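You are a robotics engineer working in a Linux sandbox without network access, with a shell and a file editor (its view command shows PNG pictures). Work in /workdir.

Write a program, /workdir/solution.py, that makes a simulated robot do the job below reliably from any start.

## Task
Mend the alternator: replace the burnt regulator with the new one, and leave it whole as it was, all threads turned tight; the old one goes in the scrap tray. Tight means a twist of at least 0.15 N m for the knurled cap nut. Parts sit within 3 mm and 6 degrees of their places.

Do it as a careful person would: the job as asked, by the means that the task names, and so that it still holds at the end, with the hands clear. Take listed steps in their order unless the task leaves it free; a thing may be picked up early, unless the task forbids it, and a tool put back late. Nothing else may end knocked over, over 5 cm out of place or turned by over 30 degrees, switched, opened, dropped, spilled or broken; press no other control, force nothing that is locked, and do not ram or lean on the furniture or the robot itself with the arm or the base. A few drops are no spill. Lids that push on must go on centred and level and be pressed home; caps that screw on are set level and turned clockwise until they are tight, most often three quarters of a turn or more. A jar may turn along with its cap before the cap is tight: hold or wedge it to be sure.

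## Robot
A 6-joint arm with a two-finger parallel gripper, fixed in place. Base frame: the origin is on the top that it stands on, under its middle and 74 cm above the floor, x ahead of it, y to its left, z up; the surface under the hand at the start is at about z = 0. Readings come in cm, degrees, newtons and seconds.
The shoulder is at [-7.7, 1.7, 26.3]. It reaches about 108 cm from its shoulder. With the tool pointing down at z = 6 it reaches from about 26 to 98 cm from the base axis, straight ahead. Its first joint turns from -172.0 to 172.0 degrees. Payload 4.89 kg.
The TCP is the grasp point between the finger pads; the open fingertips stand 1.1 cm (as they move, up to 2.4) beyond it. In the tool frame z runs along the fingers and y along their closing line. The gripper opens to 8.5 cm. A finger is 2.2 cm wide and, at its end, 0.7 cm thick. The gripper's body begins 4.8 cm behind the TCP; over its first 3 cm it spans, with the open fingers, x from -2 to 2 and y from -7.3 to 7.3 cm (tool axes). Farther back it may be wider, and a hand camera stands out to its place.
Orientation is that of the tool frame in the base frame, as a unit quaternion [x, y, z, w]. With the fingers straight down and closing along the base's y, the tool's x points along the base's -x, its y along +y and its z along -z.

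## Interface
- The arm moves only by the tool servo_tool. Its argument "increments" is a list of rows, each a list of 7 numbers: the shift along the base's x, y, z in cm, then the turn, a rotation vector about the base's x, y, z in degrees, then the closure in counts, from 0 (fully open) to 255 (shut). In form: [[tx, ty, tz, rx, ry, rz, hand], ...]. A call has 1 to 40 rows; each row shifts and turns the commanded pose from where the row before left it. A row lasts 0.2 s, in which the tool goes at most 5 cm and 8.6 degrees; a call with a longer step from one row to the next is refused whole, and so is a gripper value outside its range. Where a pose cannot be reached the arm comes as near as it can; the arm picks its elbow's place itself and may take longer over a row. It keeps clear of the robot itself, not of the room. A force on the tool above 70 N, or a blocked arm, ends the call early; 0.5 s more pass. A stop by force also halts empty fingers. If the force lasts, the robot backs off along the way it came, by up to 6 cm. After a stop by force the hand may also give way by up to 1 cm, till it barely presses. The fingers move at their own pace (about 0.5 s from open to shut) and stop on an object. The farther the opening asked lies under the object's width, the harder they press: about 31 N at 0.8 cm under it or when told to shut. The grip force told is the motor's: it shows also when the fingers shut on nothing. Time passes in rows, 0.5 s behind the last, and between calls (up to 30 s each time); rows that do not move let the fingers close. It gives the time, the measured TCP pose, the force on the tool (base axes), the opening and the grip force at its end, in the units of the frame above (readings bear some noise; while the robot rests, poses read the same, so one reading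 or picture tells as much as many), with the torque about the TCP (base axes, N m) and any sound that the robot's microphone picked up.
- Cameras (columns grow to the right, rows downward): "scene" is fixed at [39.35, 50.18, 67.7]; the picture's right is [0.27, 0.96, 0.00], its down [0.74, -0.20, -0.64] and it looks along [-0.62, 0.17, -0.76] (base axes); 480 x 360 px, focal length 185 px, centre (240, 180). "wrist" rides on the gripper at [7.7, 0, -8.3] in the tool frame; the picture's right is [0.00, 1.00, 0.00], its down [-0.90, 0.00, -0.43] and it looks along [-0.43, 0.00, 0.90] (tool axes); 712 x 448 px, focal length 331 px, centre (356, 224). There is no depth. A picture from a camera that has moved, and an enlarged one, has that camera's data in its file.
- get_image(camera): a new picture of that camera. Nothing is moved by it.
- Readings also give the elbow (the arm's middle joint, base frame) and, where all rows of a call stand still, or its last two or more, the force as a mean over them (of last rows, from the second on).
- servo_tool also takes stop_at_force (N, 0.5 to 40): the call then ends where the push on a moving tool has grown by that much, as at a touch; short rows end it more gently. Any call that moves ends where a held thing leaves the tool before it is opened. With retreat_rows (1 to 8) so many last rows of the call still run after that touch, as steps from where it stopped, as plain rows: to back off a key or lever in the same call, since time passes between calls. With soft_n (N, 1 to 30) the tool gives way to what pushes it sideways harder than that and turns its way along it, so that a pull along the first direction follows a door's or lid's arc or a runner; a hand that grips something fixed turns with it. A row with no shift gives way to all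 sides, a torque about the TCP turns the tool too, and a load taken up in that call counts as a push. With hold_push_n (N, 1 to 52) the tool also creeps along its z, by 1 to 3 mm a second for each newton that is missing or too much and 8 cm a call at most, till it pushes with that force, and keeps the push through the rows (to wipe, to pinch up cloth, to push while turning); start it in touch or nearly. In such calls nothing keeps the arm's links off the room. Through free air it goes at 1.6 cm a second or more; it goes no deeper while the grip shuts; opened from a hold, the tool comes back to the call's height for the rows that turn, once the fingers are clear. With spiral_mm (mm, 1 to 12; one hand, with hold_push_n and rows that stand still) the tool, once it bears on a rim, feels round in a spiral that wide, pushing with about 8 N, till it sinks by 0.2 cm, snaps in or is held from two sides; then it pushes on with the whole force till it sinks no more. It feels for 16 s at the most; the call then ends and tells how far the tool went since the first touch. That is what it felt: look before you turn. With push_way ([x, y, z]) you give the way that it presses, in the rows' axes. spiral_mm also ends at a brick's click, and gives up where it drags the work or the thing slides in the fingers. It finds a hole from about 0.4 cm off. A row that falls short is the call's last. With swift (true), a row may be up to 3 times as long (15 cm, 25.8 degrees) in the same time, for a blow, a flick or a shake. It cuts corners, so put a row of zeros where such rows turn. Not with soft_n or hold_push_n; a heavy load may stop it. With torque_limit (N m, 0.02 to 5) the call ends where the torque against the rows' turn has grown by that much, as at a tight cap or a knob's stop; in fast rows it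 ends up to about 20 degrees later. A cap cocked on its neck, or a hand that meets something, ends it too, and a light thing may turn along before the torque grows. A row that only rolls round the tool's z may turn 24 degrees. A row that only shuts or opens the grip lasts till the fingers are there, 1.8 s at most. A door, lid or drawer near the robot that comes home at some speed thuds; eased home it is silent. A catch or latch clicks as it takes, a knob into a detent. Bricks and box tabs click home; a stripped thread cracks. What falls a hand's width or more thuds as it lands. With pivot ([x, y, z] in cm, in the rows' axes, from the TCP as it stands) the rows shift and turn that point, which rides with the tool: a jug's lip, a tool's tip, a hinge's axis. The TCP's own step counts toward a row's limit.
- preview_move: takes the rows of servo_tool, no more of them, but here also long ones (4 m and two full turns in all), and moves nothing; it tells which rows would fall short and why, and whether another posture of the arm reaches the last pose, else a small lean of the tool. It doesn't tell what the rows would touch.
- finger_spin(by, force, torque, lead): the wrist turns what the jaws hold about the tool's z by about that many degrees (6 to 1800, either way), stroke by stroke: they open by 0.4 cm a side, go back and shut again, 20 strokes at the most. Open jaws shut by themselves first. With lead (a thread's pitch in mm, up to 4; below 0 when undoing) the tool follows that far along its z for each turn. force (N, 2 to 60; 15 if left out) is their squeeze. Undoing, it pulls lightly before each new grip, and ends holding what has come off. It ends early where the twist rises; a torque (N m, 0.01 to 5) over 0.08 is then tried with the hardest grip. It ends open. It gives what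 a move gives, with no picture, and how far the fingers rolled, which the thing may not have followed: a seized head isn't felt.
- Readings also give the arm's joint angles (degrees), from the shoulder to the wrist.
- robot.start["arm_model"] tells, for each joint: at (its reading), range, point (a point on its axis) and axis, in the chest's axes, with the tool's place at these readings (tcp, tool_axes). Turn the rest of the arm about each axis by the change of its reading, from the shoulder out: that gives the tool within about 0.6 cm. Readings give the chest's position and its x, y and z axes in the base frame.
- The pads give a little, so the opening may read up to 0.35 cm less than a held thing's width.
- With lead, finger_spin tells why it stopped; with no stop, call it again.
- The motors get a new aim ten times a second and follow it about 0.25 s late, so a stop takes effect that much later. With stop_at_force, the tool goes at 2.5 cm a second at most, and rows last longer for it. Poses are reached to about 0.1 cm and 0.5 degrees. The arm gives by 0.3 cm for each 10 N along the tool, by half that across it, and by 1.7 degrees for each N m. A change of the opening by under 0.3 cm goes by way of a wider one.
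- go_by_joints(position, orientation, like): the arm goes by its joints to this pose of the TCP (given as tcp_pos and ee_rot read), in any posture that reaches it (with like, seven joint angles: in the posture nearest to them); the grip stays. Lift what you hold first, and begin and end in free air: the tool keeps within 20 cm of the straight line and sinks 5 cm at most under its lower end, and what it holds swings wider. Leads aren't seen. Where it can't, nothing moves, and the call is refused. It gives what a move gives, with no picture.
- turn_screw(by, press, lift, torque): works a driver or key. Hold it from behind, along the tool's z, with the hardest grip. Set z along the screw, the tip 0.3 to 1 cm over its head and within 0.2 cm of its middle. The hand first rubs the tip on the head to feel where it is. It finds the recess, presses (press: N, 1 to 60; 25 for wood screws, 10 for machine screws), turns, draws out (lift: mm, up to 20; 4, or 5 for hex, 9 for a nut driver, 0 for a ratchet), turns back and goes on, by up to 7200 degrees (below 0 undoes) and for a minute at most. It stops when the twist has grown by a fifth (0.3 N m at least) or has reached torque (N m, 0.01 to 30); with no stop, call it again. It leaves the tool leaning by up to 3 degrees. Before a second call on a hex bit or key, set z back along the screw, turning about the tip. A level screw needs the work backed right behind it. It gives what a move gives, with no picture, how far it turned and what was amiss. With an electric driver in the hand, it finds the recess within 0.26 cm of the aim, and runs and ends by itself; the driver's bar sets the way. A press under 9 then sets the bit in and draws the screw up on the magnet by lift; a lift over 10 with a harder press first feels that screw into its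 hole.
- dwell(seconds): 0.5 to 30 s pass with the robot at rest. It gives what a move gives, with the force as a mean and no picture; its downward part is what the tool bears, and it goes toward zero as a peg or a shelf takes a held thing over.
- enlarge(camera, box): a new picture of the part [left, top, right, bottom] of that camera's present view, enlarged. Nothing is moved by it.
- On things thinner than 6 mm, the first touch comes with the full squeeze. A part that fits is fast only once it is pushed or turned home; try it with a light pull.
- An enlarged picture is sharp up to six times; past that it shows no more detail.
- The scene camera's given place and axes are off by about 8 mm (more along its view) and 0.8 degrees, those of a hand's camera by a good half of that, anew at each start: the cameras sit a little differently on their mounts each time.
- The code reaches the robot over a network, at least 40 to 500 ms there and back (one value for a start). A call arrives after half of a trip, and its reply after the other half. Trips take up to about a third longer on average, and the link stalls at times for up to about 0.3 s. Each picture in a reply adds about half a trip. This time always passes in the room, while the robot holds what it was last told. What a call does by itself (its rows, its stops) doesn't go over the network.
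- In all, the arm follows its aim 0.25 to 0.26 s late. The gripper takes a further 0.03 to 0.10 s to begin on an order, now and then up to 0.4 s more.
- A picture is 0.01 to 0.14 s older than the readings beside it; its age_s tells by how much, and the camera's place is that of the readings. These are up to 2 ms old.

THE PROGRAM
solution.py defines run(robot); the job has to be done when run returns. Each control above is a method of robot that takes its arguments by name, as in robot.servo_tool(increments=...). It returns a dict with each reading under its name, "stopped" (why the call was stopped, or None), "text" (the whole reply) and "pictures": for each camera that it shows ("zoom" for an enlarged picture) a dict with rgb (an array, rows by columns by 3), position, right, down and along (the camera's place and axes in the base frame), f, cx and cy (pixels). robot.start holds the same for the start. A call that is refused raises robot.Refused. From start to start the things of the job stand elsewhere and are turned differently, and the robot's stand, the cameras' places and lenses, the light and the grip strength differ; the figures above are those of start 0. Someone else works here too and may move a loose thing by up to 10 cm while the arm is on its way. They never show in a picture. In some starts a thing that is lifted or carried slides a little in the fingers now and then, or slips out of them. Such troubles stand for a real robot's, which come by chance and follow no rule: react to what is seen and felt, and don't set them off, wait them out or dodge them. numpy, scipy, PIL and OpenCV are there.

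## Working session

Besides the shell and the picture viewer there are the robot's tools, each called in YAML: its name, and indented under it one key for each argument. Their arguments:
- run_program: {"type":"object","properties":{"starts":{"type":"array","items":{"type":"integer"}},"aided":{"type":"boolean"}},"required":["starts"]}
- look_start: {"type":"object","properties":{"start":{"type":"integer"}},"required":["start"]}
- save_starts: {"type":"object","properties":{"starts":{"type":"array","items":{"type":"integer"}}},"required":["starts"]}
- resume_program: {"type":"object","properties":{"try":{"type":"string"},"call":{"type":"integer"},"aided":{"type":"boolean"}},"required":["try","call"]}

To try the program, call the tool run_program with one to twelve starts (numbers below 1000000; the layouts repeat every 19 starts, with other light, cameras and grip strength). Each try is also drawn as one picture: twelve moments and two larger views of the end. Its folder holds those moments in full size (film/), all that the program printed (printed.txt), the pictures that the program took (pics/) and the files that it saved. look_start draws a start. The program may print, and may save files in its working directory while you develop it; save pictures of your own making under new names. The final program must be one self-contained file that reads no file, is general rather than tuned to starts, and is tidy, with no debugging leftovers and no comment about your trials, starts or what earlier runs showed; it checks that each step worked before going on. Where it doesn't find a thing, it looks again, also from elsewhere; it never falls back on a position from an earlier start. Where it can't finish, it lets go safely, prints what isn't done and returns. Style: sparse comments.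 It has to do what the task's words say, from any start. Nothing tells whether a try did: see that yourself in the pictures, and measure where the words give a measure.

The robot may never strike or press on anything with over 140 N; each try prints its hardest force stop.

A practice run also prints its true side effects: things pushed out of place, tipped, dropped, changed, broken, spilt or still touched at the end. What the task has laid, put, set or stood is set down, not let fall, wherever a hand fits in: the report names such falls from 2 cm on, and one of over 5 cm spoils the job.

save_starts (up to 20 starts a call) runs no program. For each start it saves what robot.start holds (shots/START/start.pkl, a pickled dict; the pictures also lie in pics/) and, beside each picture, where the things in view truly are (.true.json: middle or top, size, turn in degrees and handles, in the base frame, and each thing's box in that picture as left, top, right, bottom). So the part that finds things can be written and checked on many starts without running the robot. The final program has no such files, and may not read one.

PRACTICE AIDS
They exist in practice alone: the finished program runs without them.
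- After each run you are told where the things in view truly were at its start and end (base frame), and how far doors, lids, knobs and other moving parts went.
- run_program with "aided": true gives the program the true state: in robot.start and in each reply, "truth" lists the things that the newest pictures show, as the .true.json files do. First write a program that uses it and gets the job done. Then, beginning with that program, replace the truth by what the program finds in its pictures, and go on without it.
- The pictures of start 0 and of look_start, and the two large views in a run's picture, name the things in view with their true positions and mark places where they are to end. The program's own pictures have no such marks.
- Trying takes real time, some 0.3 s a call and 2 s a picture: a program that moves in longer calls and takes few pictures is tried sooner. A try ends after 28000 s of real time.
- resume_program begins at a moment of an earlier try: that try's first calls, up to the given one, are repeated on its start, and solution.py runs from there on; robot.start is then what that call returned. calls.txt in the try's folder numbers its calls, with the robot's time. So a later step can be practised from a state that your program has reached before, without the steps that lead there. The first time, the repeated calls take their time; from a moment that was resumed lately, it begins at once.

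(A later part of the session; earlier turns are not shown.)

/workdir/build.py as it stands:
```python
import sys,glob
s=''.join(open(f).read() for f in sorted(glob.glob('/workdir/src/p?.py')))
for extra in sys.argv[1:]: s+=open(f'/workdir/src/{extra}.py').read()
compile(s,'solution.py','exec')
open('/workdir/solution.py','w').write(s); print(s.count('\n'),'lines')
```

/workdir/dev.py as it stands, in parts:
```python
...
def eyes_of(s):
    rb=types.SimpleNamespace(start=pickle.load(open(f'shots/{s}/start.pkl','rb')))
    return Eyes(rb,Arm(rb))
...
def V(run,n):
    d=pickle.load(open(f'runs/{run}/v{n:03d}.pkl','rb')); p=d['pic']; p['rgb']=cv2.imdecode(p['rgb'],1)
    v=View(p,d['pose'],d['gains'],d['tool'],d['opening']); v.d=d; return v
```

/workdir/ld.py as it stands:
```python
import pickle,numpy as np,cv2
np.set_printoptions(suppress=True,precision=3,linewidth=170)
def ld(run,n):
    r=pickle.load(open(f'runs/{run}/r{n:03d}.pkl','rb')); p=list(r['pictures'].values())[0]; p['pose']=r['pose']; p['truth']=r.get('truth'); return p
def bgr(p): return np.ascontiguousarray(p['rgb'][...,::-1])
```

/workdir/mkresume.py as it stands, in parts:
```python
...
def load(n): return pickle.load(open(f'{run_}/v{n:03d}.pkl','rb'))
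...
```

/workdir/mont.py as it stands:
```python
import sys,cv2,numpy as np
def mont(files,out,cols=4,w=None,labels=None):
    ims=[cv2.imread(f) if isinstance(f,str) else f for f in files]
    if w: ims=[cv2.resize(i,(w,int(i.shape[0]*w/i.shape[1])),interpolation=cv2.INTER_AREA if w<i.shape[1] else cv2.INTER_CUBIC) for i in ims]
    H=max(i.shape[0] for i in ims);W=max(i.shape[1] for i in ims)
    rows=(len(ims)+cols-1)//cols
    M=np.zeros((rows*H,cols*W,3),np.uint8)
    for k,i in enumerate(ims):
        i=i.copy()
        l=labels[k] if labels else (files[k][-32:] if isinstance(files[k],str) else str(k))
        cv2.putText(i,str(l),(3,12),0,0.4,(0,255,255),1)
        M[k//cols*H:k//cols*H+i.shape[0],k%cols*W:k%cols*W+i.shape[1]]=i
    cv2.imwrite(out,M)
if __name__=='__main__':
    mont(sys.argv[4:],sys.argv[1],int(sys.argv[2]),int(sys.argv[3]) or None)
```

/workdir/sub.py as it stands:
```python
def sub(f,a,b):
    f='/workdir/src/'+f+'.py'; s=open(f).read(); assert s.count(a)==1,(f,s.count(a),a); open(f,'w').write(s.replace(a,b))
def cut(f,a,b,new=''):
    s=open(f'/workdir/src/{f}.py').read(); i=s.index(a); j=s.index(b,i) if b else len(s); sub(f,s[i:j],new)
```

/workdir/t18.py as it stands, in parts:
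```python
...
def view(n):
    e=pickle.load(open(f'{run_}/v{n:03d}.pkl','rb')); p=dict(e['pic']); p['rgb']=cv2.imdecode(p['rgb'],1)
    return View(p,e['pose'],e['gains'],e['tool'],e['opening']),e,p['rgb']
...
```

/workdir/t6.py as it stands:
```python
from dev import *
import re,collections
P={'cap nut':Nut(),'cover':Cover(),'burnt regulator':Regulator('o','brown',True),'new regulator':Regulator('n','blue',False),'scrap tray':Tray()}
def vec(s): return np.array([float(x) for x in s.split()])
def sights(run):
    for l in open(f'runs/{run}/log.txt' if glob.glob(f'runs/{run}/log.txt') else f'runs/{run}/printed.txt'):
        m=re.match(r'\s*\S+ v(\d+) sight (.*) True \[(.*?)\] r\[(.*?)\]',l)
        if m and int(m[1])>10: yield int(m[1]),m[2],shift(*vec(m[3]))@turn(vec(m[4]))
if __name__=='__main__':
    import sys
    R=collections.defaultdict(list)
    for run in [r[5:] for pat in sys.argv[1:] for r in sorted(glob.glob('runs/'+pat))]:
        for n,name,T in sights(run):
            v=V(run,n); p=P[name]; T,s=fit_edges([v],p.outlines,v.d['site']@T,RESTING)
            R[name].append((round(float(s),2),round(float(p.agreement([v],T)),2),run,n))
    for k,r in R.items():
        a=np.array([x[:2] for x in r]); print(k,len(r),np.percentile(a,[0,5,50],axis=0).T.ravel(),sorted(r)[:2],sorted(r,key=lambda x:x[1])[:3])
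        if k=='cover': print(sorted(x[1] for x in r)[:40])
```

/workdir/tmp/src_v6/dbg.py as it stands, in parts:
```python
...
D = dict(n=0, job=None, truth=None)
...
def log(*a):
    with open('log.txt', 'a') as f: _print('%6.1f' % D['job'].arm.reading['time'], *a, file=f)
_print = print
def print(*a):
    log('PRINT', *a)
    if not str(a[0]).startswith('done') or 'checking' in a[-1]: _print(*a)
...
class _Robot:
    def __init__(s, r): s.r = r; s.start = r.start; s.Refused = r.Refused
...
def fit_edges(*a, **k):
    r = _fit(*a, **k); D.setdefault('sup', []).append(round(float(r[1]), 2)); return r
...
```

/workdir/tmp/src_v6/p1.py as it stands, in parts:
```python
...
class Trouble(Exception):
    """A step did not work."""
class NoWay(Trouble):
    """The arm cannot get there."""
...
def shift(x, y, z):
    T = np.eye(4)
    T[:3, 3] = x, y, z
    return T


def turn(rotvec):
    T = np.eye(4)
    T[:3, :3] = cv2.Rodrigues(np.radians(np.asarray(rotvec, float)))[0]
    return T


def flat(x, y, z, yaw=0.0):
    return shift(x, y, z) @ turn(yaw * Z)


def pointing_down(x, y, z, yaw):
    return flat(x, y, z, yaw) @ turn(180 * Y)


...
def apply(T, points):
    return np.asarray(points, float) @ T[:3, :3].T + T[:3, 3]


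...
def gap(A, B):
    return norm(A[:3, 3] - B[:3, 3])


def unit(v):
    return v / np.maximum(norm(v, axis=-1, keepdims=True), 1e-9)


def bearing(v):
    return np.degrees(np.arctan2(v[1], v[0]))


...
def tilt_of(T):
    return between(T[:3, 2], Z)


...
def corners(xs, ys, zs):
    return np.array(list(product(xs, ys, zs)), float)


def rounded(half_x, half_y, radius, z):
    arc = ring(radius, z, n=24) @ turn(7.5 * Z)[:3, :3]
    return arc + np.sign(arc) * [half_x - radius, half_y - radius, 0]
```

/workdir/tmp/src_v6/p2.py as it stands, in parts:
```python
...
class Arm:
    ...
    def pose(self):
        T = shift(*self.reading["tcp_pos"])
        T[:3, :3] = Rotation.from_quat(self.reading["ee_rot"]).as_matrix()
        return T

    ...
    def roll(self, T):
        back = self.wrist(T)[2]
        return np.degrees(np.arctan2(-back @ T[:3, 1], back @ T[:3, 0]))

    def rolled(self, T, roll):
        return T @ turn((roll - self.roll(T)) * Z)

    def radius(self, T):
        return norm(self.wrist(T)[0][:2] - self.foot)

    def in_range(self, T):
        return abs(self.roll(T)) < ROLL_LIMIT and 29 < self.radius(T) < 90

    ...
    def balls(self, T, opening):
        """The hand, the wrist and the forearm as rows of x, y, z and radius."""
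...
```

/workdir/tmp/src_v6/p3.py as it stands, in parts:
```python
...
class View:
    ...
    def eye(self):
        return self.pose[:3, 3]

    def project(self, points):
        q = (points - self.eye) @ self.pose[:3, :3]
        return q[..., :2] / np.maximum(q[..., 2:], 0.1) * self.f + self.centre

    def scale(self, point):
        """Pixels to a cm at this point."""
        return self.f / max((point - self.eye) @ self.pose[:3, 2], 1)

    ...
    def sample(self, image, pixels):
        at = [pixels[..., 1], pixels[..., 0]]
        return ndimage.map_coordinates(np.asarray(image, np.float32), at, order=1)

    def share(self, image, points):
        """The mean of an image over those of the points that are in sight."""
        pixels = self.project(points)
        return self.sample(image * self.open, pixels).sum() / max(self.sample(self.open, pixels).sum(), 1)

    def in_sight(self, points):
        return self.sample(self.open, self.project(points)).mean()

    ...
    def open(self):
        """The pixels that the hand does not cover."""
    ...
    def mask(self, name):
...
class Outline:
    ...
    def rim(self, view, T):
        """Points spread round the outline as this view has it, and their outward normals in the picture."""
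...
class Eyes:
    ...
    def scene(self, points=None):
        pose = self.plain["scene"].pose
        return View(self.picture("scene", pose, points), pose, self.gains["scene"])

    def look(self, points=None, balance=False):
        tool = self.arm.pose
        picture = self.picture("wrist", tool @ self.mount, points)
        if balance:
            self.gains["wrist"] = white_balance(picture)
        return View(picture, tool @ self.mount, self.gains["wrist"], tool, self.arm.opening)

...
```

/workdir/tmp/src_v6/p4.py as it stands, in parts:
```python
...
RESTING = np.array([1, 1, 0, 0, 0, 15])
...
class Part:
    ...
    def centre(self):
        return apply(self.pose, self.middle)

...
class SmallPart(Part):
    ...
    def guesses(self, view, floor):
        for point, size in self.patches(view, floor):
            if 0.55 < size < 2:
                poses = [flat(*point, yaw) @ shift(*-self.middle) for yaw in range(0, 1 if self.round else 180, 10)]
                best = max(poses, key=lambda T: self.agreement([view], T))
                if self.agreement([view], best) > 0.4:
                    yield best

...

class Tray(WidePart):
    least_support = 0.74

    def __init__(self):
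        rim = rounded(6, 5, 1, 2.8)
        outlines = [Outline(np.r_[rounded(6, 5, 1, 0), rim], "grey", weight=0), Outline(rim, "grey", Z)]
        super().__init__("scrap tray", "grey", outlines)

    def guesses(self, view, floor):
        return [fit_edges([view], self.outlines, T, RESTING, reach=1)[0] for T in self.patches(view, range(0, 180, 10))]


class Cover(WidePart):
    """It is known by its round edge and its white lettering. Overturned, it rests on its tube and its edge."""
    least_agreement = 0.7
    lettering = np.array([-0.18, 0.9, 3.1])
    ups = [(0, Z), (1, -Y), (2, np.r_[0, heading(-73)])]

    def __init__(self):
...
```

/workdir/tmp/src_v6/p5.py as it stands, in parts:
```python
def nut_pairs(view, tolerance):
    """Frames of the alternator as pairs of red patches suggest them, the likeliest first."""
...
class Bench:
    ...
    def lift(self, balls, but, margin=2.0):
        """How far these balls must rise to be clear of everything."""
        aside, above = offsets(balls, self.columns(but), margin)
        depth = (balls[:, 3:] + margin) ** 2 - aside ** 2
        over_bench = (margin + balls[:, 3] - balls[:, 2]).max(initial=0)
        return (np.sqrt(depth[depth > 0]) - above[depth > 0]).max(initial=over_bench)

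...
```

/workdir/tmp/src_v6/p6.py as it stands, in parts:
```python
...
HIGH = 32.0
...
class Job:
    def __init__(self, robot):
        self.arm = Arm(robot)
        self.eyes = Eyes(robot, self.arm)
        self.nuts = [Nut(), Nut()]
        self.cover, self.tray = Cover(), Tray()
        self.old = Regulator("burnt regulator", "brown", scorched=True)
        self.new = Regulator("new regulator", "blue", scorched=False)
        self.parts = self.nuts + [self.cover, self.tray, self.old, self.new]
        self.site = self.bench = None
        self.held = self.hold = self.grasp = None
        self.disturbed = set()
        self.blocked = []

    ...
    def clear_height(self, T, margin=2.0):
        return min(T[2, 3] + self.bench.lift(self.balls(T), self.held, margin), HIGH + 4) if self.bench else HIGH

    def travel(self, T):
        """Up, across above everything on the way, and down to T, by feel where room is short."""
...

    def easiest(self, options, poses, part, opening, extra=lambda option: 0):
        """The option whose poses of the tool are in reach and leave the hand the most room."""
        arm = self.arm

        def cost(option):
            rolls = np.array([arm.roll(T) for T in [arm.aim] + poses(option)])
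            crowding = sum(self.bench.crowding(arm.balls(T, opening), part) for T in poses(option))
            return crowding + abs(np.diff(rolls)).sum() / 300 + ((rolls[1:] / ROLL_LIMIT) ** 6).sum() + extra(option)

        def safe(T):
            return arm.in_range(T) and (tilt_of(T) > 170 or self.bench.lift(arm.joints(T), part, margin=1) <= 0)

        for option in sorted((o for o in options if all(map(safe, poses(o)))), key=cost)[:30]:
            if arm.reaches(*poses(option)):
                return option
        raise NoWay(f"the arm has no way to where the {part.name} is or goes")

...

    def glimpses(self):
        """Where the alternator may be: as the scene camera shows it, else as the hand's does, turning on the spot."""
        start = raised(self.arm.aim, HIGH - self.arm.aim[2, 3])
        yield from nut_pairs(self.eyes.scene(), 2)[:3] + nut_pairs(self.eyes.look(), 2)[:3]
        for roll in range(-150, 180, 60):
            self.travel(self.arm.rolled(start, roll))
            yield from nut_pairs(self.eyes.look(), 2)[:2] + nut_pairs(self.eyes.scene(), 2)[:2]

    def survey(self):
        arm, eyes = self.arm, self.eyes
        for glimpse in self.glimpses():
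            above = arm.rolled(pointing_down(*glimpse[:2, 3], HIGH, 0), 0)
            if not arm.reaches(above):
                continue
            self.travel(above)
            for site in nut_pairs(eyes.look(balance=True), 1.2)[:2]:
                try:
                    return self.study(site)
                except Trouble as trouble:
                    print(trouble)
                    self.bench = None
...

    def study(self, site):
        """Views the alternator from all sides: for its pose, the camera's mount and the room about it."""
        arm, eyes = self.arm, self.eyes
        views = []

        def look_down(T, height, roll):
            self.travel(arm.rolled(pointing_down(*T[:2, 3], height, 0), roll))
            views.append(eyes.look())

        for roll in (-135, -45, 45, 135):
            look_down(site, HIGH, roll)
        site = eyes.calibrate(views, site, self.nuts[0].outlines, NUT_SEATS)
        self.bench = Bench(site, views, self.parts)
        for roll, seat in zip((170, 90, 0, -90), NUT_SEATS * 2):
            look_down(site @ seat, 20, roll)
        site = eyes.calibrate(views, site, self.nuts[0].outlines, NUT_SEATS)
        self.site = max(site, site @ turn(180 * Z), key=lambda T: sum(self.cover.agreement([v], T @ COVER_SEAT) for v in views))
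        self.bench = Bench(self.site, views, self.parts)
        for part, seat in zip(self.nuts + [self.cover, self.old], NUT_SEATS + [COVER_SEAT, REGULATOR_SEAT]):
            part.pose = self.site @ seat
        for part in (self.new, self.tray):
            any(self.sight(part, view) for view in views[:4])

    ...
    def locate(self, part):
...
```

View /workdir/tmp/a.png

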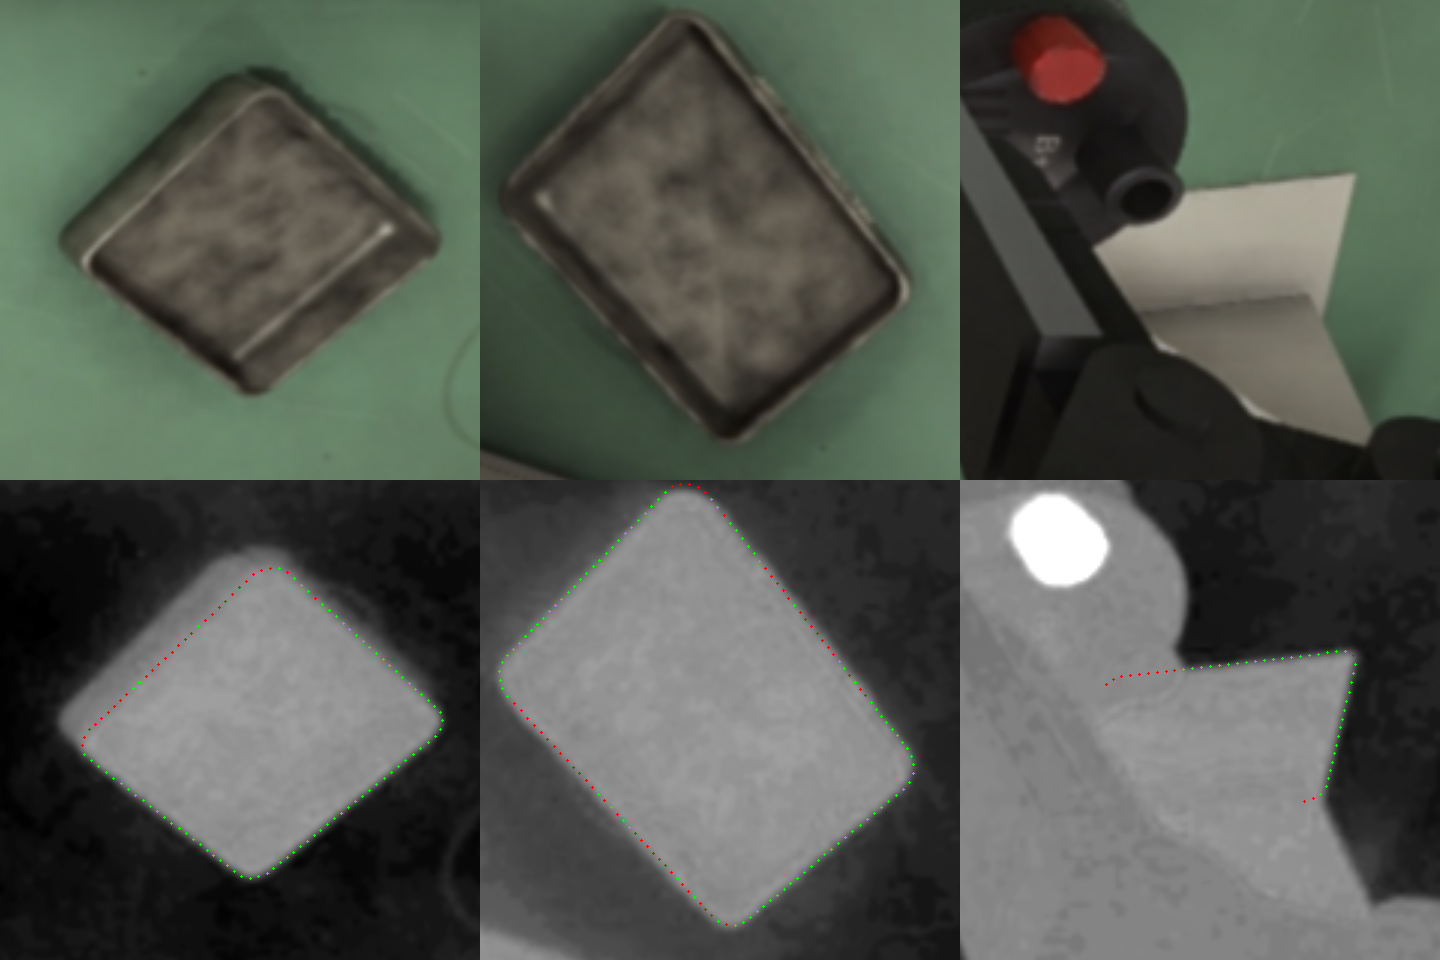

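```bash
cd /workdir && nproc && cat > t20.py <<'E'
from dev import *
import sys
from multiprocessing import Pool
cv2.setNumThreads(1)
t=Tray()
def agree(view,T):
    points,normals=t.outlines[0].rim(view,T)
    outside=view.project(apply(T,points))+0.7*view.scale(T[:3,3])*normals
    o=view.sample(view.open,outside).sum()
    return view.share(view.mask('grey'),apply(T,rounded(5.3,4.3,1,2.8))), view.share(view.mask('grey'),apply(T,corners(np.linspace(-5.3,5.3,12),np.linspace(-4.3,4.3,10),[2.8]))), view.sample(view.mask('bench'),outside).sum()/max(o,1), 1-view.sample(view.mask('grey'),outside).sum()/max(o,1)
def do(run):
    out=[]
    fs=sorted(glob.glob(f'runs/{run}/v*.pkl'))
    ds=[pickle.load(open(f,'rb')) for f in fs]
    trays=[d['poses'][3] for d in ds if d['poses'][3] is not None]
    if run=='032_start57': trays=[flat(23.9,83.6,0,69)]
    if not trays: return []
    last=ds[-1]; mount=inv(last['tool'])@last['pose']
    import re
    ns=set(range(3,7))|{int(m) for m in re.findall(r'v(\d+) sight scrap',open(f'runs/{run}/log.txt').read())}
    for n in sorted(ns):
        v=V(run,n); v.pose=v.tool@mount; got=False
        for T in t.guesses(v,None):
            T,s=fit_edges([v],t.outlines,T,RESTING,shift(*apply(T,t.middle)))
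            true=min(trays,key=lambda U:gap(U,T)); e=gap(true,T); a=abs((bearing((inv(true)@T)[:,0])+90)%180-90)
            out.append((run,n,e,a,s,v.in_sight(apply(T,t.hull)),*agree(v,T)))
    return out
if __name__=='__main__':
    runs=[r[5:-8] for p in ('023','024','027','031','032') for r in sorted(glob.glob(f'runs/{p}_*/log.txt'))]
    with Pool(4) as p: R=sum(p.map(do,runs,1),[])
    pickle.dump(R,open('tmp/tray.pkl','wb'))
E
OMP_NUM_THREADS=1 timeout 570 python3 t20.py; cat > t21.py <<'E'
import pickle,numpy as np
np.set_printoptions(precision=2,suppress=True,linewidth=200)
R=pickle.load(open('tmp/tray.pkl','rb')); A=np.array([r[2:] for r in R])
seen=A[:,3]>0.6; good=(A[:,0]<1)&(A[:,1]<6)&seen; bad=~good&seen
print(good.sum(),bad.sum())
print('good\n',np.percentile(A[good],[0,2,5,10,25,50],axis=0))
print('bad\n',np.percentile(A[bad],[100,98,95,90,50],axis=0))
sc=A[:,5]*A[:,6]
print('good sc',np.percentile(sc[good],[0,2,5,10,25,50]))
for i in np.argsort(-sc*bad)[:14]: print(R[i][:2],A[i],sc[i].round(2))
print()
for i in np.argsort(sc+9*~good)[:14]: print(R[i][:2],A[i],sc[i].round(2))
E
python3 t21.py
```

```text
2
271 610
good
 [[0.   0.   0.3  0.62 0.73 0.87 0.53 0.53]
 [0.   0.   0.47 0.69 0.87 0.93 0.82 0.81]
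 [0.   0.   0.52 0.75 0.95 0.94 0.85 0.89]
 [0.   0.01 0.62 0.77 1.   0.95 0.89 0.93]
 [0.01 0.02 0.73 1.   1.   0.97 0.99 0.99]
 [0.03 0.07 0.87 1.   1.   1.   1.   1.  ]]
bad
 [[81.04 89.91  0.8   1.    1.    1.    1.    1.  ]
 [69.66 88.16  0.66  1.    1.    1.    0.96  0.96]
 [61.66 84.36  0.59  1.    1.    1.    0.84  0.84]
 [56.62 78.96  0.53  1.    1.    1.    0.79  0.79]
 [28.62 43.42  0.28  1.    0.75  0.91  0.52  0.6 ]]
good sc [0.53 0.81 0.84 0.88 0.94 0.99]
('027_start1007', 10) [1.3  0.24 0.52 0.88 0.98 1.   1.   1.  ] 1.0
('031_start1007', 10) [1.32 0.44 0.47 0.88 1.   1.   1.   1.  ] 1.0
('024_start3', 10) [1.58 1.99 0.5  0.71 1.   0.99 1.   1.  ] 0.99
('032_start57', 3) [1.34 3.4  0.3  0.69 1.   0.98 1.   1.  ] 0.98
('032_start41', 10) [1.51 0.23 0.6  0.85 1.   0.99 0.99 0.99] 0.98
('031_start1005', 10) [ 1.16 89.91  0.61  1.    1.    1.    0.98  0.98] 0.98
('032_start48', 5) [1.3  0.04 0.66 0.95 0.98 0.99 0.97 0.97] 0.96
('031_start1015', 5) [0.47 6.29 0.36 1.   0.99 1.   0.96 0.96] 0.96
('027_start1007', 3) [ 0.22 10.29  0.33  0.67  0.63  0.95  1.    1.  ] 0.95
('024_start3', 4) [1.73 0.91 0.8  0.75 1.   0.99 0.95 0.95] 0.94
('032_start41', 4) [1.61 0.67 0.74 0.75 1.   0.99 0.95 0.95] 0.93
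('023_start19', 3) [1.18 3.53 0.33 0.75 1.   0.98 0.9  0.9 ] 0.89
('032_start41', 5) [1.7  0.5  0.77 0.78 0.98 0.98 0.9  0.9 ] 0.88
('027_start1008', 10) [1.16 0.11 0.71 0.75 0.89 0.99 0.88 0.88] 0.87

('032_start57', 17) [0.09 0.82 0.57 1.   1.   1.   0.53 0.53] 0.53
('024_start0', 58) [0.13 0.09 0.7  0.91 0.94 0.97 0.77 0.94] 0.75
('024_start0', 5) [0.54 0.24 0.67 1.   0.99 0.98 0.77 0.77] 0.76
('031_start1007', 4) [0.86 0.4  0.5  0.91 0.99 0.99 0.78 0.78] 0.77
('027_start1007', 4) [0.92 0.14 0.48 0.93 1.   0.99 0.78 0.78] 0.77
('027_start1013', 3) [0.9  0.17 0.46 1.   1.   0.99 0.81 0.79] 0.8
('031_start1016', 10) [0.22 0.08 0.51 0.88 0.94 0.98 0.83 0.83] 0.81
('024_start15', 10) [0.99 0.26 0.54 1.   0.99 0.99 0.83 0.88] 0.82
('027_start1000', 65) [0.   0.07 0.87 1.   0.75 0.91 0.9  0.98] 0.82
('032_start44', 3) [0.93 0.04 0.57 1.   1.   0.99 0.83 0.81] 0.82
('024_start6', 3) [0.9  0.08 0.46 1.   1.   0.99 0.83 0.81] 0.82
('023_start21', 3) [0.62 0.31 0.58 0.75 1.   0.99 0.83 0.83] 0.82
('031_start1016', 4) [0.03 0.31 0.73 0.75 0.97 0.98 0.85 0.85] 0.83
('031_start1013', 3) [0.84 0.24 0.55 1.   1.   0.99 0.85 0.81] 0.84
```

```bash
cd /workdir && cat >> t21.py <<'E'
print('far-off false ones')
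far=bad&(A[:,0]>2.5)
sc=A[:,5]*A[:,6]
for i in np.argsort(-sc*far)[:14]: print(R[i][:2],A[i],sc[i].round(2))
for s0,a0 in ((0.74,0),(0.6,0.85),(0.5,0.85),(0.5,0.88),(0.55,0.85),(0.45,0.9)):
    ok=(A[:,2]>s0)&(sc>a0); print(s0,a0,'good',(ok&good).sum()/good.sum(),'near',(ok&bad&~far).sum(),'far',(ok&far).sum())
E
python3 t21.py | tail -22
```

```text
('031_start1013', 3) [0.84 0.24 0.55 1.   1.   0.99 0.85 0.81] 0.84
far-off false ones
('032_start57', 15) [ 3.31 88.43  0.55  0.62  0.7   0.94  0.83  0.82] 0.78
('031_start1016', 4) [54.17 67.92  0.28  0.88  0.68  0.93  0.84  0.84] 0.78
('023_start36', 4) [49.37 10.52  0.44  0.75  0.67  0.93  0.83  0.83] 0.77
('027_start1016', 4) [55.39 68.88  0.24  0.88  0.71  0.92  0.83  0.82] 0.76
('023_start28', 4) [55.51 69.24  0.26  0.88  0.7   0.92  0.81  0.81] 0.75
('031_start1009', 4) [52.11 18.2   0.43  0.75  0.67  0.96  0.79  0.78] 0.75
('024_start2', 4) [51.9   2.91  0.38  0.75  0.67  0.92  0.81  0.81] 0.75
('032_start59', 4) [51.97 18.32  0.36  0.75  0.67  0.94  0.8   0.79] 0.75
('027_start1000', 3) [ 3.   38.87  0.16  0.79  0.55  0.76  0.97  0.97] 0.74
('031_start1003', 4) [43.02 83.91  0.31  0.75  0.67  0.94  0.79  0.79] 0.74
('031_start1005', 4) [49.53 11.02  0.41  0.75  0.67  0.94  0.78  0.78] 0.74
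('032_start57', 15) [25.71 59.97  0.74  0.72  1.    1.    0.74  0.74] 0.74
('032_start59', 3) [51.29 70.87  0.5   0.88  0.67  0.94  0.78  0.78] 0.74
('027_start1001', 4) [47.54 27.77  0.12  0.75  0.65  0.88  0.82  0.82] 0.73
0.74 0 good 0.7343173431734318 near 3 far 1
0.6 0.85 good 0.8745387453874539 near 9 far 0
0.5 0.85 good 0.9114391143911439 near 11 far 0
0.5 0.88 good 0.8708487084870848 near 6 far 0
0.55 0.85 good 0.8892988929889298 near 10 far 0
0.45 0.9 good 0.8487084870848709 near 8 far 0
```

```bash
cd /workdir && cat > e4.py <<'E'
from sub import *
sub('p4','''class Tray(WidePart):
    least_support = 0.74
''','''class Tray(WidePart):
    least_support, least_agreement = 0.55, 0.8
    twins = [np.eye(4), turn(90 * Z)]
''')
sub('p4','''        super().__init__("scrap tray", "grey", outlines)

''','''        super().__init__("scrap tray", "grey", outlines)

    def agreement(self, views, T):
        """How well the tray covers a grey patch with bare bench all round it."""
        view = views[0]
        inside = apply(T, corners(np.linspace(-5.3, 5.3, 12), np.linspace(-4.3, 4.3, 10), [2.8]))
        points, normals = self.outlines[0].rim(view, T)
        around = view.project(apply(T, points)) + 0.7 * view.scale(T[:3, 3]) * normals
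        bare = view.sample(view.mask("bench"), around).sum() / max(view.sample(view.open, around).sum(), 1)
        return view.share(view.mask("grey"), inside) * bare

''')
E
python3 e4.py; grep -H 'sight.*False' runs/023*/log.txt runs/032*/log.txt | grep -v 'v10 ' | grep -v start57 | sed 's/  */ /g; s/runs.//; s/.log.txt//' | cut -c1-170; python3 t6.py '023*' '032*'
```

```text
023_start20: 42.9 v11 sight scrap tray False None [0.66, 1.0]
023_start20: 49.1 v12 sight scrap tray False None [0.68, 0.63, 0.48, 0.77, 0.68, 0.48]
023_start20: 622.8 v46 sight new regulator False [ 4.67 -1.36 11. ] r[ 0. 0. -5.5] [0.07]
023_start20: 622.8 v47 sight new regulator False [ 4.67 -1.36 11. ] r[ 0. 0. -5.5] [0.13, 0.27, 0.26]
023_start20: 665.7 v56 sight new regulator False [20.43 4.37 0. ] r[ 0. 0. -45.3] [0.0, 0.37, 0.0, 0.37, 0.05, 0.31, 0.32]
023_start20: 665.7 v57 sight new regulator False [20.43 4.37 0. ] r[ 0. 0. -45.3] [0.04, 0.25, 0.32]
023_start20: 739.4 v68 sight new regulator False [19.84 3.39 0. ] r[ 0. 0. -75.1] [0.14]
023_start20: 739.4 v69 sight new regulator False [19.84 3.39 0. ] r[ 0. 0. -75.1] [0.18]
023_start20: 768.2 v74 sight new regulator False [19.71 3.62 2.19] r[ 56.4 76.6 -56.4] [0.87, 0.22, 0.21]
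023_start20: 768.2 v75 sight new regulator False [19.71 3.62 2.19] r[ 56.4 76.6 -56.4] [1.0, 0.22, 0.24]
023_start20: 800.5 v80 sight new regulator False [19.71 3.62 2.19] r[ 56.2 76.7 -56.2] [0.86, 0.22, 0.2]
023_start20: 800.5 v81 sight new regulator False [19.71 3.62 2.19] r[ 56.2 76.7 -56.2] [1.0, 0.24, 0.28]
023_start24: 664.9 v43 sight cap nut False [-15.73 -2.73 0. ] r[0. 0. 0.] [0.0]
023_start27: 55.6 v11 sight new regulator False None []
023_start27: 60.8 v12 sight new regulator False None []
023_start27: 65.9 v13 sight new regulator False None [0.87, 0.82]
023_start33: 633.5 v43 sight cap nut False [ -5.48 -14.98 0. ] r[ 0. 0. -30.1] [0.0]
032_start49: 658.8 v46 sight cap nut False [ -5.47 -14.94 0. ] r[ 0. 0. -30.] [0.0]
032_start49: 658.8 v47 sight cap nut False [ -5.47 -14.94 0. ] r[ 0. 0. -30.] [0.0]
032_start51: 612.8 v43 sight new regulator False [ 9.43 -11.79 0. ] r[ -0. -0. -146.6] [0.02]
032_start58: 46.4 v11 sight scrap tray False None [0.54, 1.0]
032_start59: 522.8 v31 sight cover False [-6.81 18.82 0. ] r[ 0. 0. 30.1] [0.02, 0.0]
032_start64: 456.7 v19 sight cap nut False [ 5.42 -15.01 0. ] r[ 0. 0. -14.9] [0.0]
cap nut 364 [0.81 0.9  0.98 0.9  0.94 0.96] [(0.81, 0.94, '023_start21', 17), (0.82, 0.96, '023_start21', 52)] [(0.96, 0.9, '023_start24', 56), (0.96, 0.9, '023_start28', 59), (0.97, 0.92, '023_start31', 56)]
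cover 134 [0.68 0.81 0.97 0.91 0.93 0.94] [(0.68, 0.93, '023_start26', 38), (0.68, 0.94, '032_start59', 36)] [(0.82, 0.91, '032_start62', 39), (0.91, 0.93, '023_start21', 39), (0.83, 0.93, '023_start26', 25)]
[0.91, 0.93, 0.93, 0.93, 0.93, 0.93, 0.93, 0.93, 0.93, 0.93, 0.93, 0.93, 0.93, 0.93, 0.93, 0.93, 0.93, 0.93, 0.93, 0.93, 0.93, 0.93, 0.93, 0.93, 0.94, 0.94, 0.94, 0.94, 0.94, 0.94, 0.94, 0.94, 0.94, 0.94, 0.94, 0.94, 0.94, 0.94, 0.94, 0.94]
burnt regulator 90 [0.82 0.85 0.94 0.83 0.89 0.94] [(0.82, 0.91, '023_start21', 28), (0.83, 0.91, '023_start19', 27)] [(0.99, 0.83, '032_start51', 32), (0.97, 0.88, '023_start35', 26), (0.87, 0.88, '023_start35', 27)]
scrap tray 74 [0.75 0.82 0.96 0.85 0.9  0.96] [(0.75, 1.0, '032_start41', 11), (0.75, 1.0, '032_start58', 12)] [(0.9, 0.85, '032_start59', 43), (0.88, 0.86, '023_start26', 29), (0.95, 0.88, '023_start33', 29)]
new regulator 82 [0.86 0.92 0.96 0.89 0.93 0.97] [(0.86, 0.89, '032_start62', 11), (0.87, 0.89, '023_start27', 14)] [(0.96, 0.89, '023_start20', 85), (0.87, 0.89, '023_start27', 14), (0.86, 0.89, '032_start62', 11)]
```

save_starts:
  starts: [42,23,61,80,99,118,137,156,35,54,73,92,111,130,149,168,187,175,194,206]

```text
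shots/42: start.pkl, pics/000_scene.true.json, pics/000_wrist.true.json
shots/23: start.pkl, pics/000_scene.true.json, pics/000_wrist.true.json
shots/61: start.pkl, pics/000_scene.true.json, pics/000_wrist.true.json
shots/80: start.pkl, pics/000_scene.true.json, pics/000_wrist.true.json
shots/99: start.pkl, pics/000_scene.true.json, pics/000_wrist.true.json
shots/118: start.pkl, pics/000_scene.true.json, pics/000_wrist.true.json
shots/137: start.pkl, pics/000_scene.true.json, pics/000_wrist.true.json
shots/156: start.pkl, pics/000_scene.true.json, pics/000_wrist.true.json
shots/35: start.pkl, pics/000_scene.true.json, pics/000_wrist.true.json
shots/54: start.pkl, pics/000_scene.true.json, pics/000_wrist.true.json
shots/73: start.pkl, pics/000_scene.true.json, pics/000_wrist.true.json
shots/92: start.pkl, pics/000_scene.true.json, pics/000_wrist.true.json
shots/111: start.pkl, pics/000_scene.true.json, pics/000_wrist.true.json
shots/130: start.pkl, pics/000_scene.true.json, pics/000_wrist.true.json
shots/149: start.pkl, pics/000_scene.true.json, pics/000_wrist.true.json
shots/168: start.pkl, pics/000_scene.true.json, pics/000_wrist.true.json
shots/187: start.pkl, pics/000_scene.true.json, pics/000_wrist.true.json
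shots/175: start.pkl, pics/000_scene.true.json, pics/000_wrist.true.json
shots/194: start.pkl, pics/000_scene.true.json, pics/000_wrist.true.json
shots/206: start.pkl, pics/000_scene.true.json, pics/000_wrist.true.json
```

```bash
cd /workdir && cat > t22.py <<'E'
from dev import *
import os,json
rows=[]
for s in sorted(map(int,os.listdir('shots')),key=lambda s:(s%19,s)):
    e=eyes_of(s); arm=e.arm; st=arm.robot.start; T=arm.pose
    g=nut_pairs(e.plain['scene'],2)
    th=[]
    for f in glob.glob(f'shots/{s}/pics/*.true.json'): th+=json.load(open(f))['things']
    cov=[t for t in th if 'cover' in t['name']]
    c=np.array(cov[0]['centre'][:2]) if cov else np.zeros(2)
    print(s%19,s,'bearing %.0f r %.0f z %.0f roll %.0f lean %.0f'%(bearing(T[:2,3]-arm.foot),arm.radius(T),T[2,3],arm.roll(T),180-tilt_of(T)),np.round(st['joint angles']),'| alt b %.0f r %.0f'%(bearing(c-arm.foot),norm(c-arm.foot)),'err',[round(float(norm(G[:2,3]-c)),1) for G in g][:3],'scene',np.round(st['pictures']['scene']['position']))
E
python3 t22.py
```

```text
0 0 bearing 100 r 45 z 43 roll 83 lean 0 [ 83.  -9.   0. 100.  92.  90.  83.] | alt b 73 r 54 err [0.6] scene [39. 50. 68.]
0 1007 bearing 92 r 43 z 38 roll 74 lean 0 [ 74. -10.   0. 108.  98.  90.  74.] | alt b 73 r 54 err [2.8] scene [22. 65. 83.]
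1 1 bearing -6 r 40 z 39 roll -26 lean 0 [-26. -15.   0. 112.  96.  90. -26.] | alt b 34 r 38 err [1.9] scene [23. 50. 84.]
1 1008 bearing -11 r 47 z 40 roll -28 lean 0 [-28.  -5.   0. 102.  97.  90. -28.] | alt b 34 r 38 err [0.6] scene [23. 50. 68.]
2 2 bearing 89 r 54 z 37 roll 74 lean 0 [ 74.   6.   0.  95. 101.  90.  74.] | alt b 79 r 53 err [1.3] scene [40. 65. 84.]
2 1009 bearing 77 r 48 z 42 roll 61 lean 0 [61. -5.  0. 98. 94. 90. 61.] | alt b 79 r 53 err [0.8] scene [40. 50. 68.]
3 3 bearing 74 r 42 z 37 roll 55 lean 0 [ 56. -12.   0. 112. 100.  90.  55.] | alt b 77 r 48 err [0.5] scene [39. 65. 68.]
3 1010 bearing 77 r 42 z 36 roll 58 lean 0 [ 58. -12.   0. 114. 102.  90.  58.] | alt b 77 r 48 err [0.1] scene [39. 50. 68.]
4 4 bearing -57 r 46 z 41 roll -74 lean 0 [-74.  -7.   0. 102.  95.  90. -74.] | alt b -71 r 55 err [0.6] scene [  5. -50.  83.]
4 23 bearing -93 r 58 z 37 roll -107 lean 0 [-107.   10.    0.   90.  100.   90. -107.] | alt b -71 r 55 err [] scene [ 40. -65.  83.]
4 42 bearing -111 r 80 z 45 roll -120 lean 0 [-120.   49.    0.   19.   68.   90. -120.] | alt b -71 r 55 err [1.1] scene [ 39. -65.  84.]
4 61 bearing -109 r 79 z 37 roll -118 lean 0 [-118.   43.    0.   41.   85.   90. -118.] | alt b -71 r 55 err [1.3] scene [ 40. -51.  68.]
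4 80 bearing -46 r 41 z 39 roll -65 lean 0 [-65. -14.   0. 111.  96.  90. -65.] | alt b -71 r 55 err [0.4] scene [  5. -65.  84.]
4 99 bearing -48 r 49 z 40 roll -64 lean 0 [-64.  -2.   0.  98.  96.  90. -64.] | alt b -71 r 55 err [0.8] scene [ 22. -50.  84.]
4 118 bearing -79 r 58 z 42 roll -93 lean 0 [-93.  10.   0.  83.  93.  90. -93.] | alt b -71 r 55 err [1.3] scene [ 40. -50.  84.]
4 137 bearing -114 r 80 z 45 roll -124 lean 0 [-124.   50.    0.   16.   67.   90. -124.] | alt b -71 r 55 err [1.6] scene [ 21. -51.  83.]
4 156 bearing -111 r 79 z 42 roll -120 lean 0 [-120.   46.    0.   30.   75.   90. -120.] | alt b -71 r 55 err [0.3] scene [ 22. -51.  84.]
4 175 bearing -48 r 47 z 41 roll -65 lean 0 [-65.  -6.   0. 101.  95.  90. -65.] | alt b -71 r 55 err [1.5] scene [  5. -65.  84.]
4 194 bearing -42 r 52 z 39 roll -57 lean 0 [-57.   2.   0.  96.  98.  90. -57.] | alt b -71 r 55 err [0.8] scene [  6. -65.  68.]
4 1011 bearing -34 r 39 z 41 roll -54 lean 0 [-54. -17.   0. 110.  93.  90. -54.] | alt b -71 r 55 err [1.9] scene [ 22. -50.  83.]
5 5 bearing 111 r 58 z 40 roll 98 lean 0 [98. 10.  0. 86. 96. 90. 98.] | alt b 73 r 54 err [0.5] scene [ 5. 65. 83.]
5 1012 bearing 98 r 47 z 42 roll 82 lean 0 [82. -5.  0. 98. 93. 90. 82.] | alt b 73 r 54 err [0.7] scene [39. 65. 68.]
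6 6 bearing -15 r 42 z 43 roll -34 lean 0 [-34. -12.   0. 103.  91.  90. -34.] | alt b -35 r 38 err [1.6] scene [ 22. -64.  84.]
6 1013 bearing 0 r 57 z 35 roll -13 lean 0 [-13.  10.   0.  93. 104.  90. -13.] | alt b -35 r 38 err [0.7] scene [ 23. -50.  68.]
7 7 bearing -66 r 44 z 37 roll -84 lean 0 [-84.  -9.   0. 110. 101.  90. -84.] | alt b -23 r 52 err [1.2] scene [ 40. -65.  68.]
7 1014 bearing -50 r 43 z 43 roll -68 lean 0 [-68. -11.   0. 102.  91.  90. -68.] | alt b -23 r 52 err [2.4] scene [ 22. -65.  84.]
8 8 bearing -15 r 58 z 36 roll -28 lean 0 [-28.  11.   0.  90. 101.  90. -28.] | alt b -20 r 49 err [1.4] scene [ 40. -65.  84.]
8 1015 bearing 8 r 53 z 36 roll -6 lean 0 [ -6.   4.   0.  99. 102.  90.  -6.] | alt b -20 r 49 err [1.5] scene [  5. -64.  68.]
9 9 bearing 64 r 61 z 38 roll 51 lean 0 [51. 15.  0. 82. 97. 90. 51.] | alt b 84 r 52 err [0.4] scene [ 5. 65. 68.]
9 1016 bearing 58 r 44 z 39 roll 40 lean 0 [ 40.  -9.   0. 106.  97.  90.  40.] | alt b 84 r 52 err [0.6] scene [ 5. 65. 83.]
10 10 bearing 101 r 46 z 45 roll 84 lean 0 [84. -7.  0. 96. 90. 90. 84.] | alt b 83 r 47 err [0.2] scene [39. 65. 68.]
10 1017 bearing 122 r 49 z 43 roll 106 lean 0 [106.  -2.   0.  94.  92.  90. 106.] | alt b 83 r 47 err [0.1] scene [22. 50. 84.]
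11 11 bearing -35 r 58 z 37 roll -48 lean 0 [-48.  11.   0.  89. 100.  90. -48.] | alt b -35 r 38 err [0.1] scene [ 40. -64.  68.]
11 1018 bearing -26 r 39 z 38 roll -46 lean 0 [-46. -16.   0. 114.  98.  90. -46.] | alt b -35 r 38 err [2.2] scene [ 22. -50.  84.]
12 12 bearing 70 r 62 z 37 roll 58 lean 0 [58. 16.  0. 83. 98. 90. 58.] | alt b 27 r 40 err [1.3] scene [ 40. -49.  68.]
12 1000 bearing -5 r 58 z 42 roll -18 lean 0 [-18.  10.   0.  83.  93.  90. -18.] | alt b 27 r 40 err [1.5] scene [41. 65. 84.]
13 13 bearing 42 r 55 z 36 roll 28 lean 0 [ 28.   7.   0.  96. 102.  90.  28.] | alt b 83 r 47 err [0.8] scene [ 5. 65. 84.]
13 1001 bearing 102 r 48 z 37 roll 86 lean 0 [ 86.  -3.   0. 104. 101.  90.  86.] | alt b 83 r 47 err [0.8] scene [22. 65. 84.]
14 14 bearing -3 r 58 z 43 roll -17 lean 0 [-17.   9.   0.  82.  91.  90. -17.] | alt b -35 r 38 err [0.3] scene [  5. -64.  84.]
14 1002 bearing -18 r 58 z 41 roll -32 lean 0 [-32.  11.   0.  84.  94.  90. -32.] | alt b -35 r 38 err [0.6] scene [ 40. -64.  68.]
15 15 bearing 74 r 50 z 40 roll 59 lean 0 [59. -2.  0. 98. 96. 90. 59.] | alt b 83 r 47 err [0.8] scene [ 5. 65. 84.]
15 1003 bearing 72 r 53 z 41 roll 57 lean 0 [57.  3.  0. 92. 95. 90. 57.] | alt b 83 r 47 err [1.1] scene [22. 65. 83.]
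16 16 bearing -32 r 48 z 44 roll -48 lean 0 [-48.  -4.   0.  94.  90.  90. -48.] | alt b -71 r 55 err [0.4] scene [  5. -65.  84.]
16 35 bearing -42 r 53 z 44 roll -57 lean 0 [-57.   3.   0.  89.  92.  90. -57.] | alt b -71 r 55 err [0.2] scene [  5. -50.  84.]
16 54 bearing -104 r 79 z 32 roll -114 lean 0 [-114.   42.    0.   50.   93.   90. -114.] | alt b -71 r 55 err [0.5] scene [ 40. -65.  68.]
16 73 bearing -49 r 44 z 35 roll -67 lean 0 [-67.  -8.   0. 112. 104.  90. -67.] | alt b -71 r 55 err [0.5] scene [ 22. -50.  67.]
16 92 bearing -36 r 41 z 34 roll -55 lean 0 [-56. -13.   0. 117. 104.  90. -56.] | alt b -71 r 55 err [0.9] scene [ 22. -65.  68.]
16 111 bearing -91 r 50 z 42 roll -107 lean 0 [-107.   -2.    0.   95.   94.   90. -107.] | alt b -71 r 55 err [0.7] scene [ 40. -50.  84.]
16 130 bearing -97 r 56 z 36 roll -111 lean 0 [-111.    9.    0.   93.  102.   90. -111.] | alt b -71 r 55 err [1.1] scene [ 40. -50.  84.]
16 149 bearing -79 r 45 z 38 roll -96 lean 0 [-96.  -8.   0. 106.  99.  90. -96.] | alt b -71 r 55 err [0.7] scene [ 40. -65.  83.]
16 168 bearing -56 r 43 z 39 roll -74 lean 0 [-74. -12.   0. 109.  97.  90. -74.] | alt b -71 r 55 err [0.4] scene [  5. -50.  68.]
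16 187 bearing -94 r 49 z 36 roll -110 lean 0 [-110.   -2.    0.  104.  102.   90. -110.] | alt b -71 r 55 err [0.7] scene [ 40. -50.  83.]
16 206 bearing -115 r 80 z 45 roll -125 lean 0 [-125.   51.    0.   15.   66.   90. -125.] | alt b -71 r 55 err [0.3] scene [  5. -50.  84.]
16 1004 bearing -80 r 52 z 38 roll -95 lean 0 [-95.   3.   0.  97. 100.  90. -95.] | alt b -71 r 55 err [0.8] scene [ 40. -50.  67.]
17 17 bearing 78 r 57 z 39 roll 64 lean 0 [64.  9.  0. 89. 98. 90. 64.] | alt b 79 r 53 err [1.2] scene [39. 66. 67.]
17 1005 bearing 100 r 57 z 43 roll 86 lean 0 [86.  8.  0. 83. 91. 90. 86.] | alt b 79 r 53 err [0.3] scene [22. 65. 68.]
18 18 bearing 96 r 58 z 37 roll 83 lean 0 [ 83.  10.   0.  89. 100.  90.  83.] | alt b 77 r 48 err [1.1] scene [39. 65. 68.]
18 1006 bearing 111 r 58 z 41 roll 98 lean 0 [98. 10.  0. 85. 95. 90. 98.] | alt b 77 r 48 err [0.2] scene [22. 50. 68.]
```

```bash
cd /workdir && cat > e5.py <<'E'
from sub import *
sub('p6','''        return min(T[2, 3] + self.bench.lift(self.balls(T), self.held, margin), HIGH + 4) if self.bench else HIGH
''','''        if not self.bench:
            return max(T[2, 3], HIGH)
        return min(T[2, 3] + self.bench.lift(self.balls(T), self.held, margin), HIGH + 4)
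''')
cut('p6','    def glimpses(self):','    def study(','''    def glimpses(self):
        """Where the alternator may be: as the scene camera shows it, else as the hand's does, turning on the spot."""
        yield from nut_pairs(self.eyes.scene(), 2)[:3] + nut_pairs(self.eyes.look(), 2)[:3]
        for roll in range(-150, 180, 60):
            with suppress(NoWay):
                self.swing_round(self.arm.rolled(self.home, roll))
            yield from nut_pairs(self.eyes.look(), 2)[:2] + nut_pairs(self.eyes.scene(), 2)[:2]

    def survey(self):
        for glimpse in self.glimpses():
            try:
                self.swing_round(self.arm.rolled(pointing_down(*glimpse[:2, 3], HIGH, 0), 0))
                for site in nut_pairs(self.eyes.look(balance=True), 1.2)[:1]:
                    return self.study(site)
            except Trouble as trouble:
                print(f"{trouble}; looking again")
                self.bench = None
        raise Trouble("the alternator was not found")

''')
sub('p6','''    def easiest(self''','''    def swing_round(self, T):
        """Travels with the arm stretched out while it turns, which keeps the elbow off what stands by the base."""
        arm = self.arm
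        if not arm.in_range(T):
            raise NoWay("a place to look at is out of reach")
        ends = np.array([arm.aim[:2, 3], T[:2, 3]]) - arm.foot
        for point in arm.foot + norm(ends, axis=1).max() * unit(ends):
            self.travel(arm.rolled(pointing_down(*point, max(arm.aim[2, 3], HIGH), 0), arm.roll(arm.aim)))
        self.travel(T)

    def easiest(self''')
sub('p6','''        self.site = self.bench = None
''','''        self.home = self.arm.pose
        self.site = self.bench = None
''')
E
python3 e5.py; cat > src/x8.py <<'E'


_steps = Job.steps
def _short(j):
    def report():
        for p in (j.new, j.tray):
            was = p.pose; j.locate(p)
            _print(p.name, p.centre.round(1), 'yaw %.0f' % bearing(p.pose[:, 0]), 'first off by %.1f' % gap(was, p.pose), end='; ')
        _print('site', j.site[:2, 3].round(2), '%.1f' % bearing(j.site[:, 0]), 'views', D['n'])
    return _steps(j)[:1] + [('report', report)]
Job.steps = _short
E
python3 build.py dbg x8
```

```text
1711 lines
```

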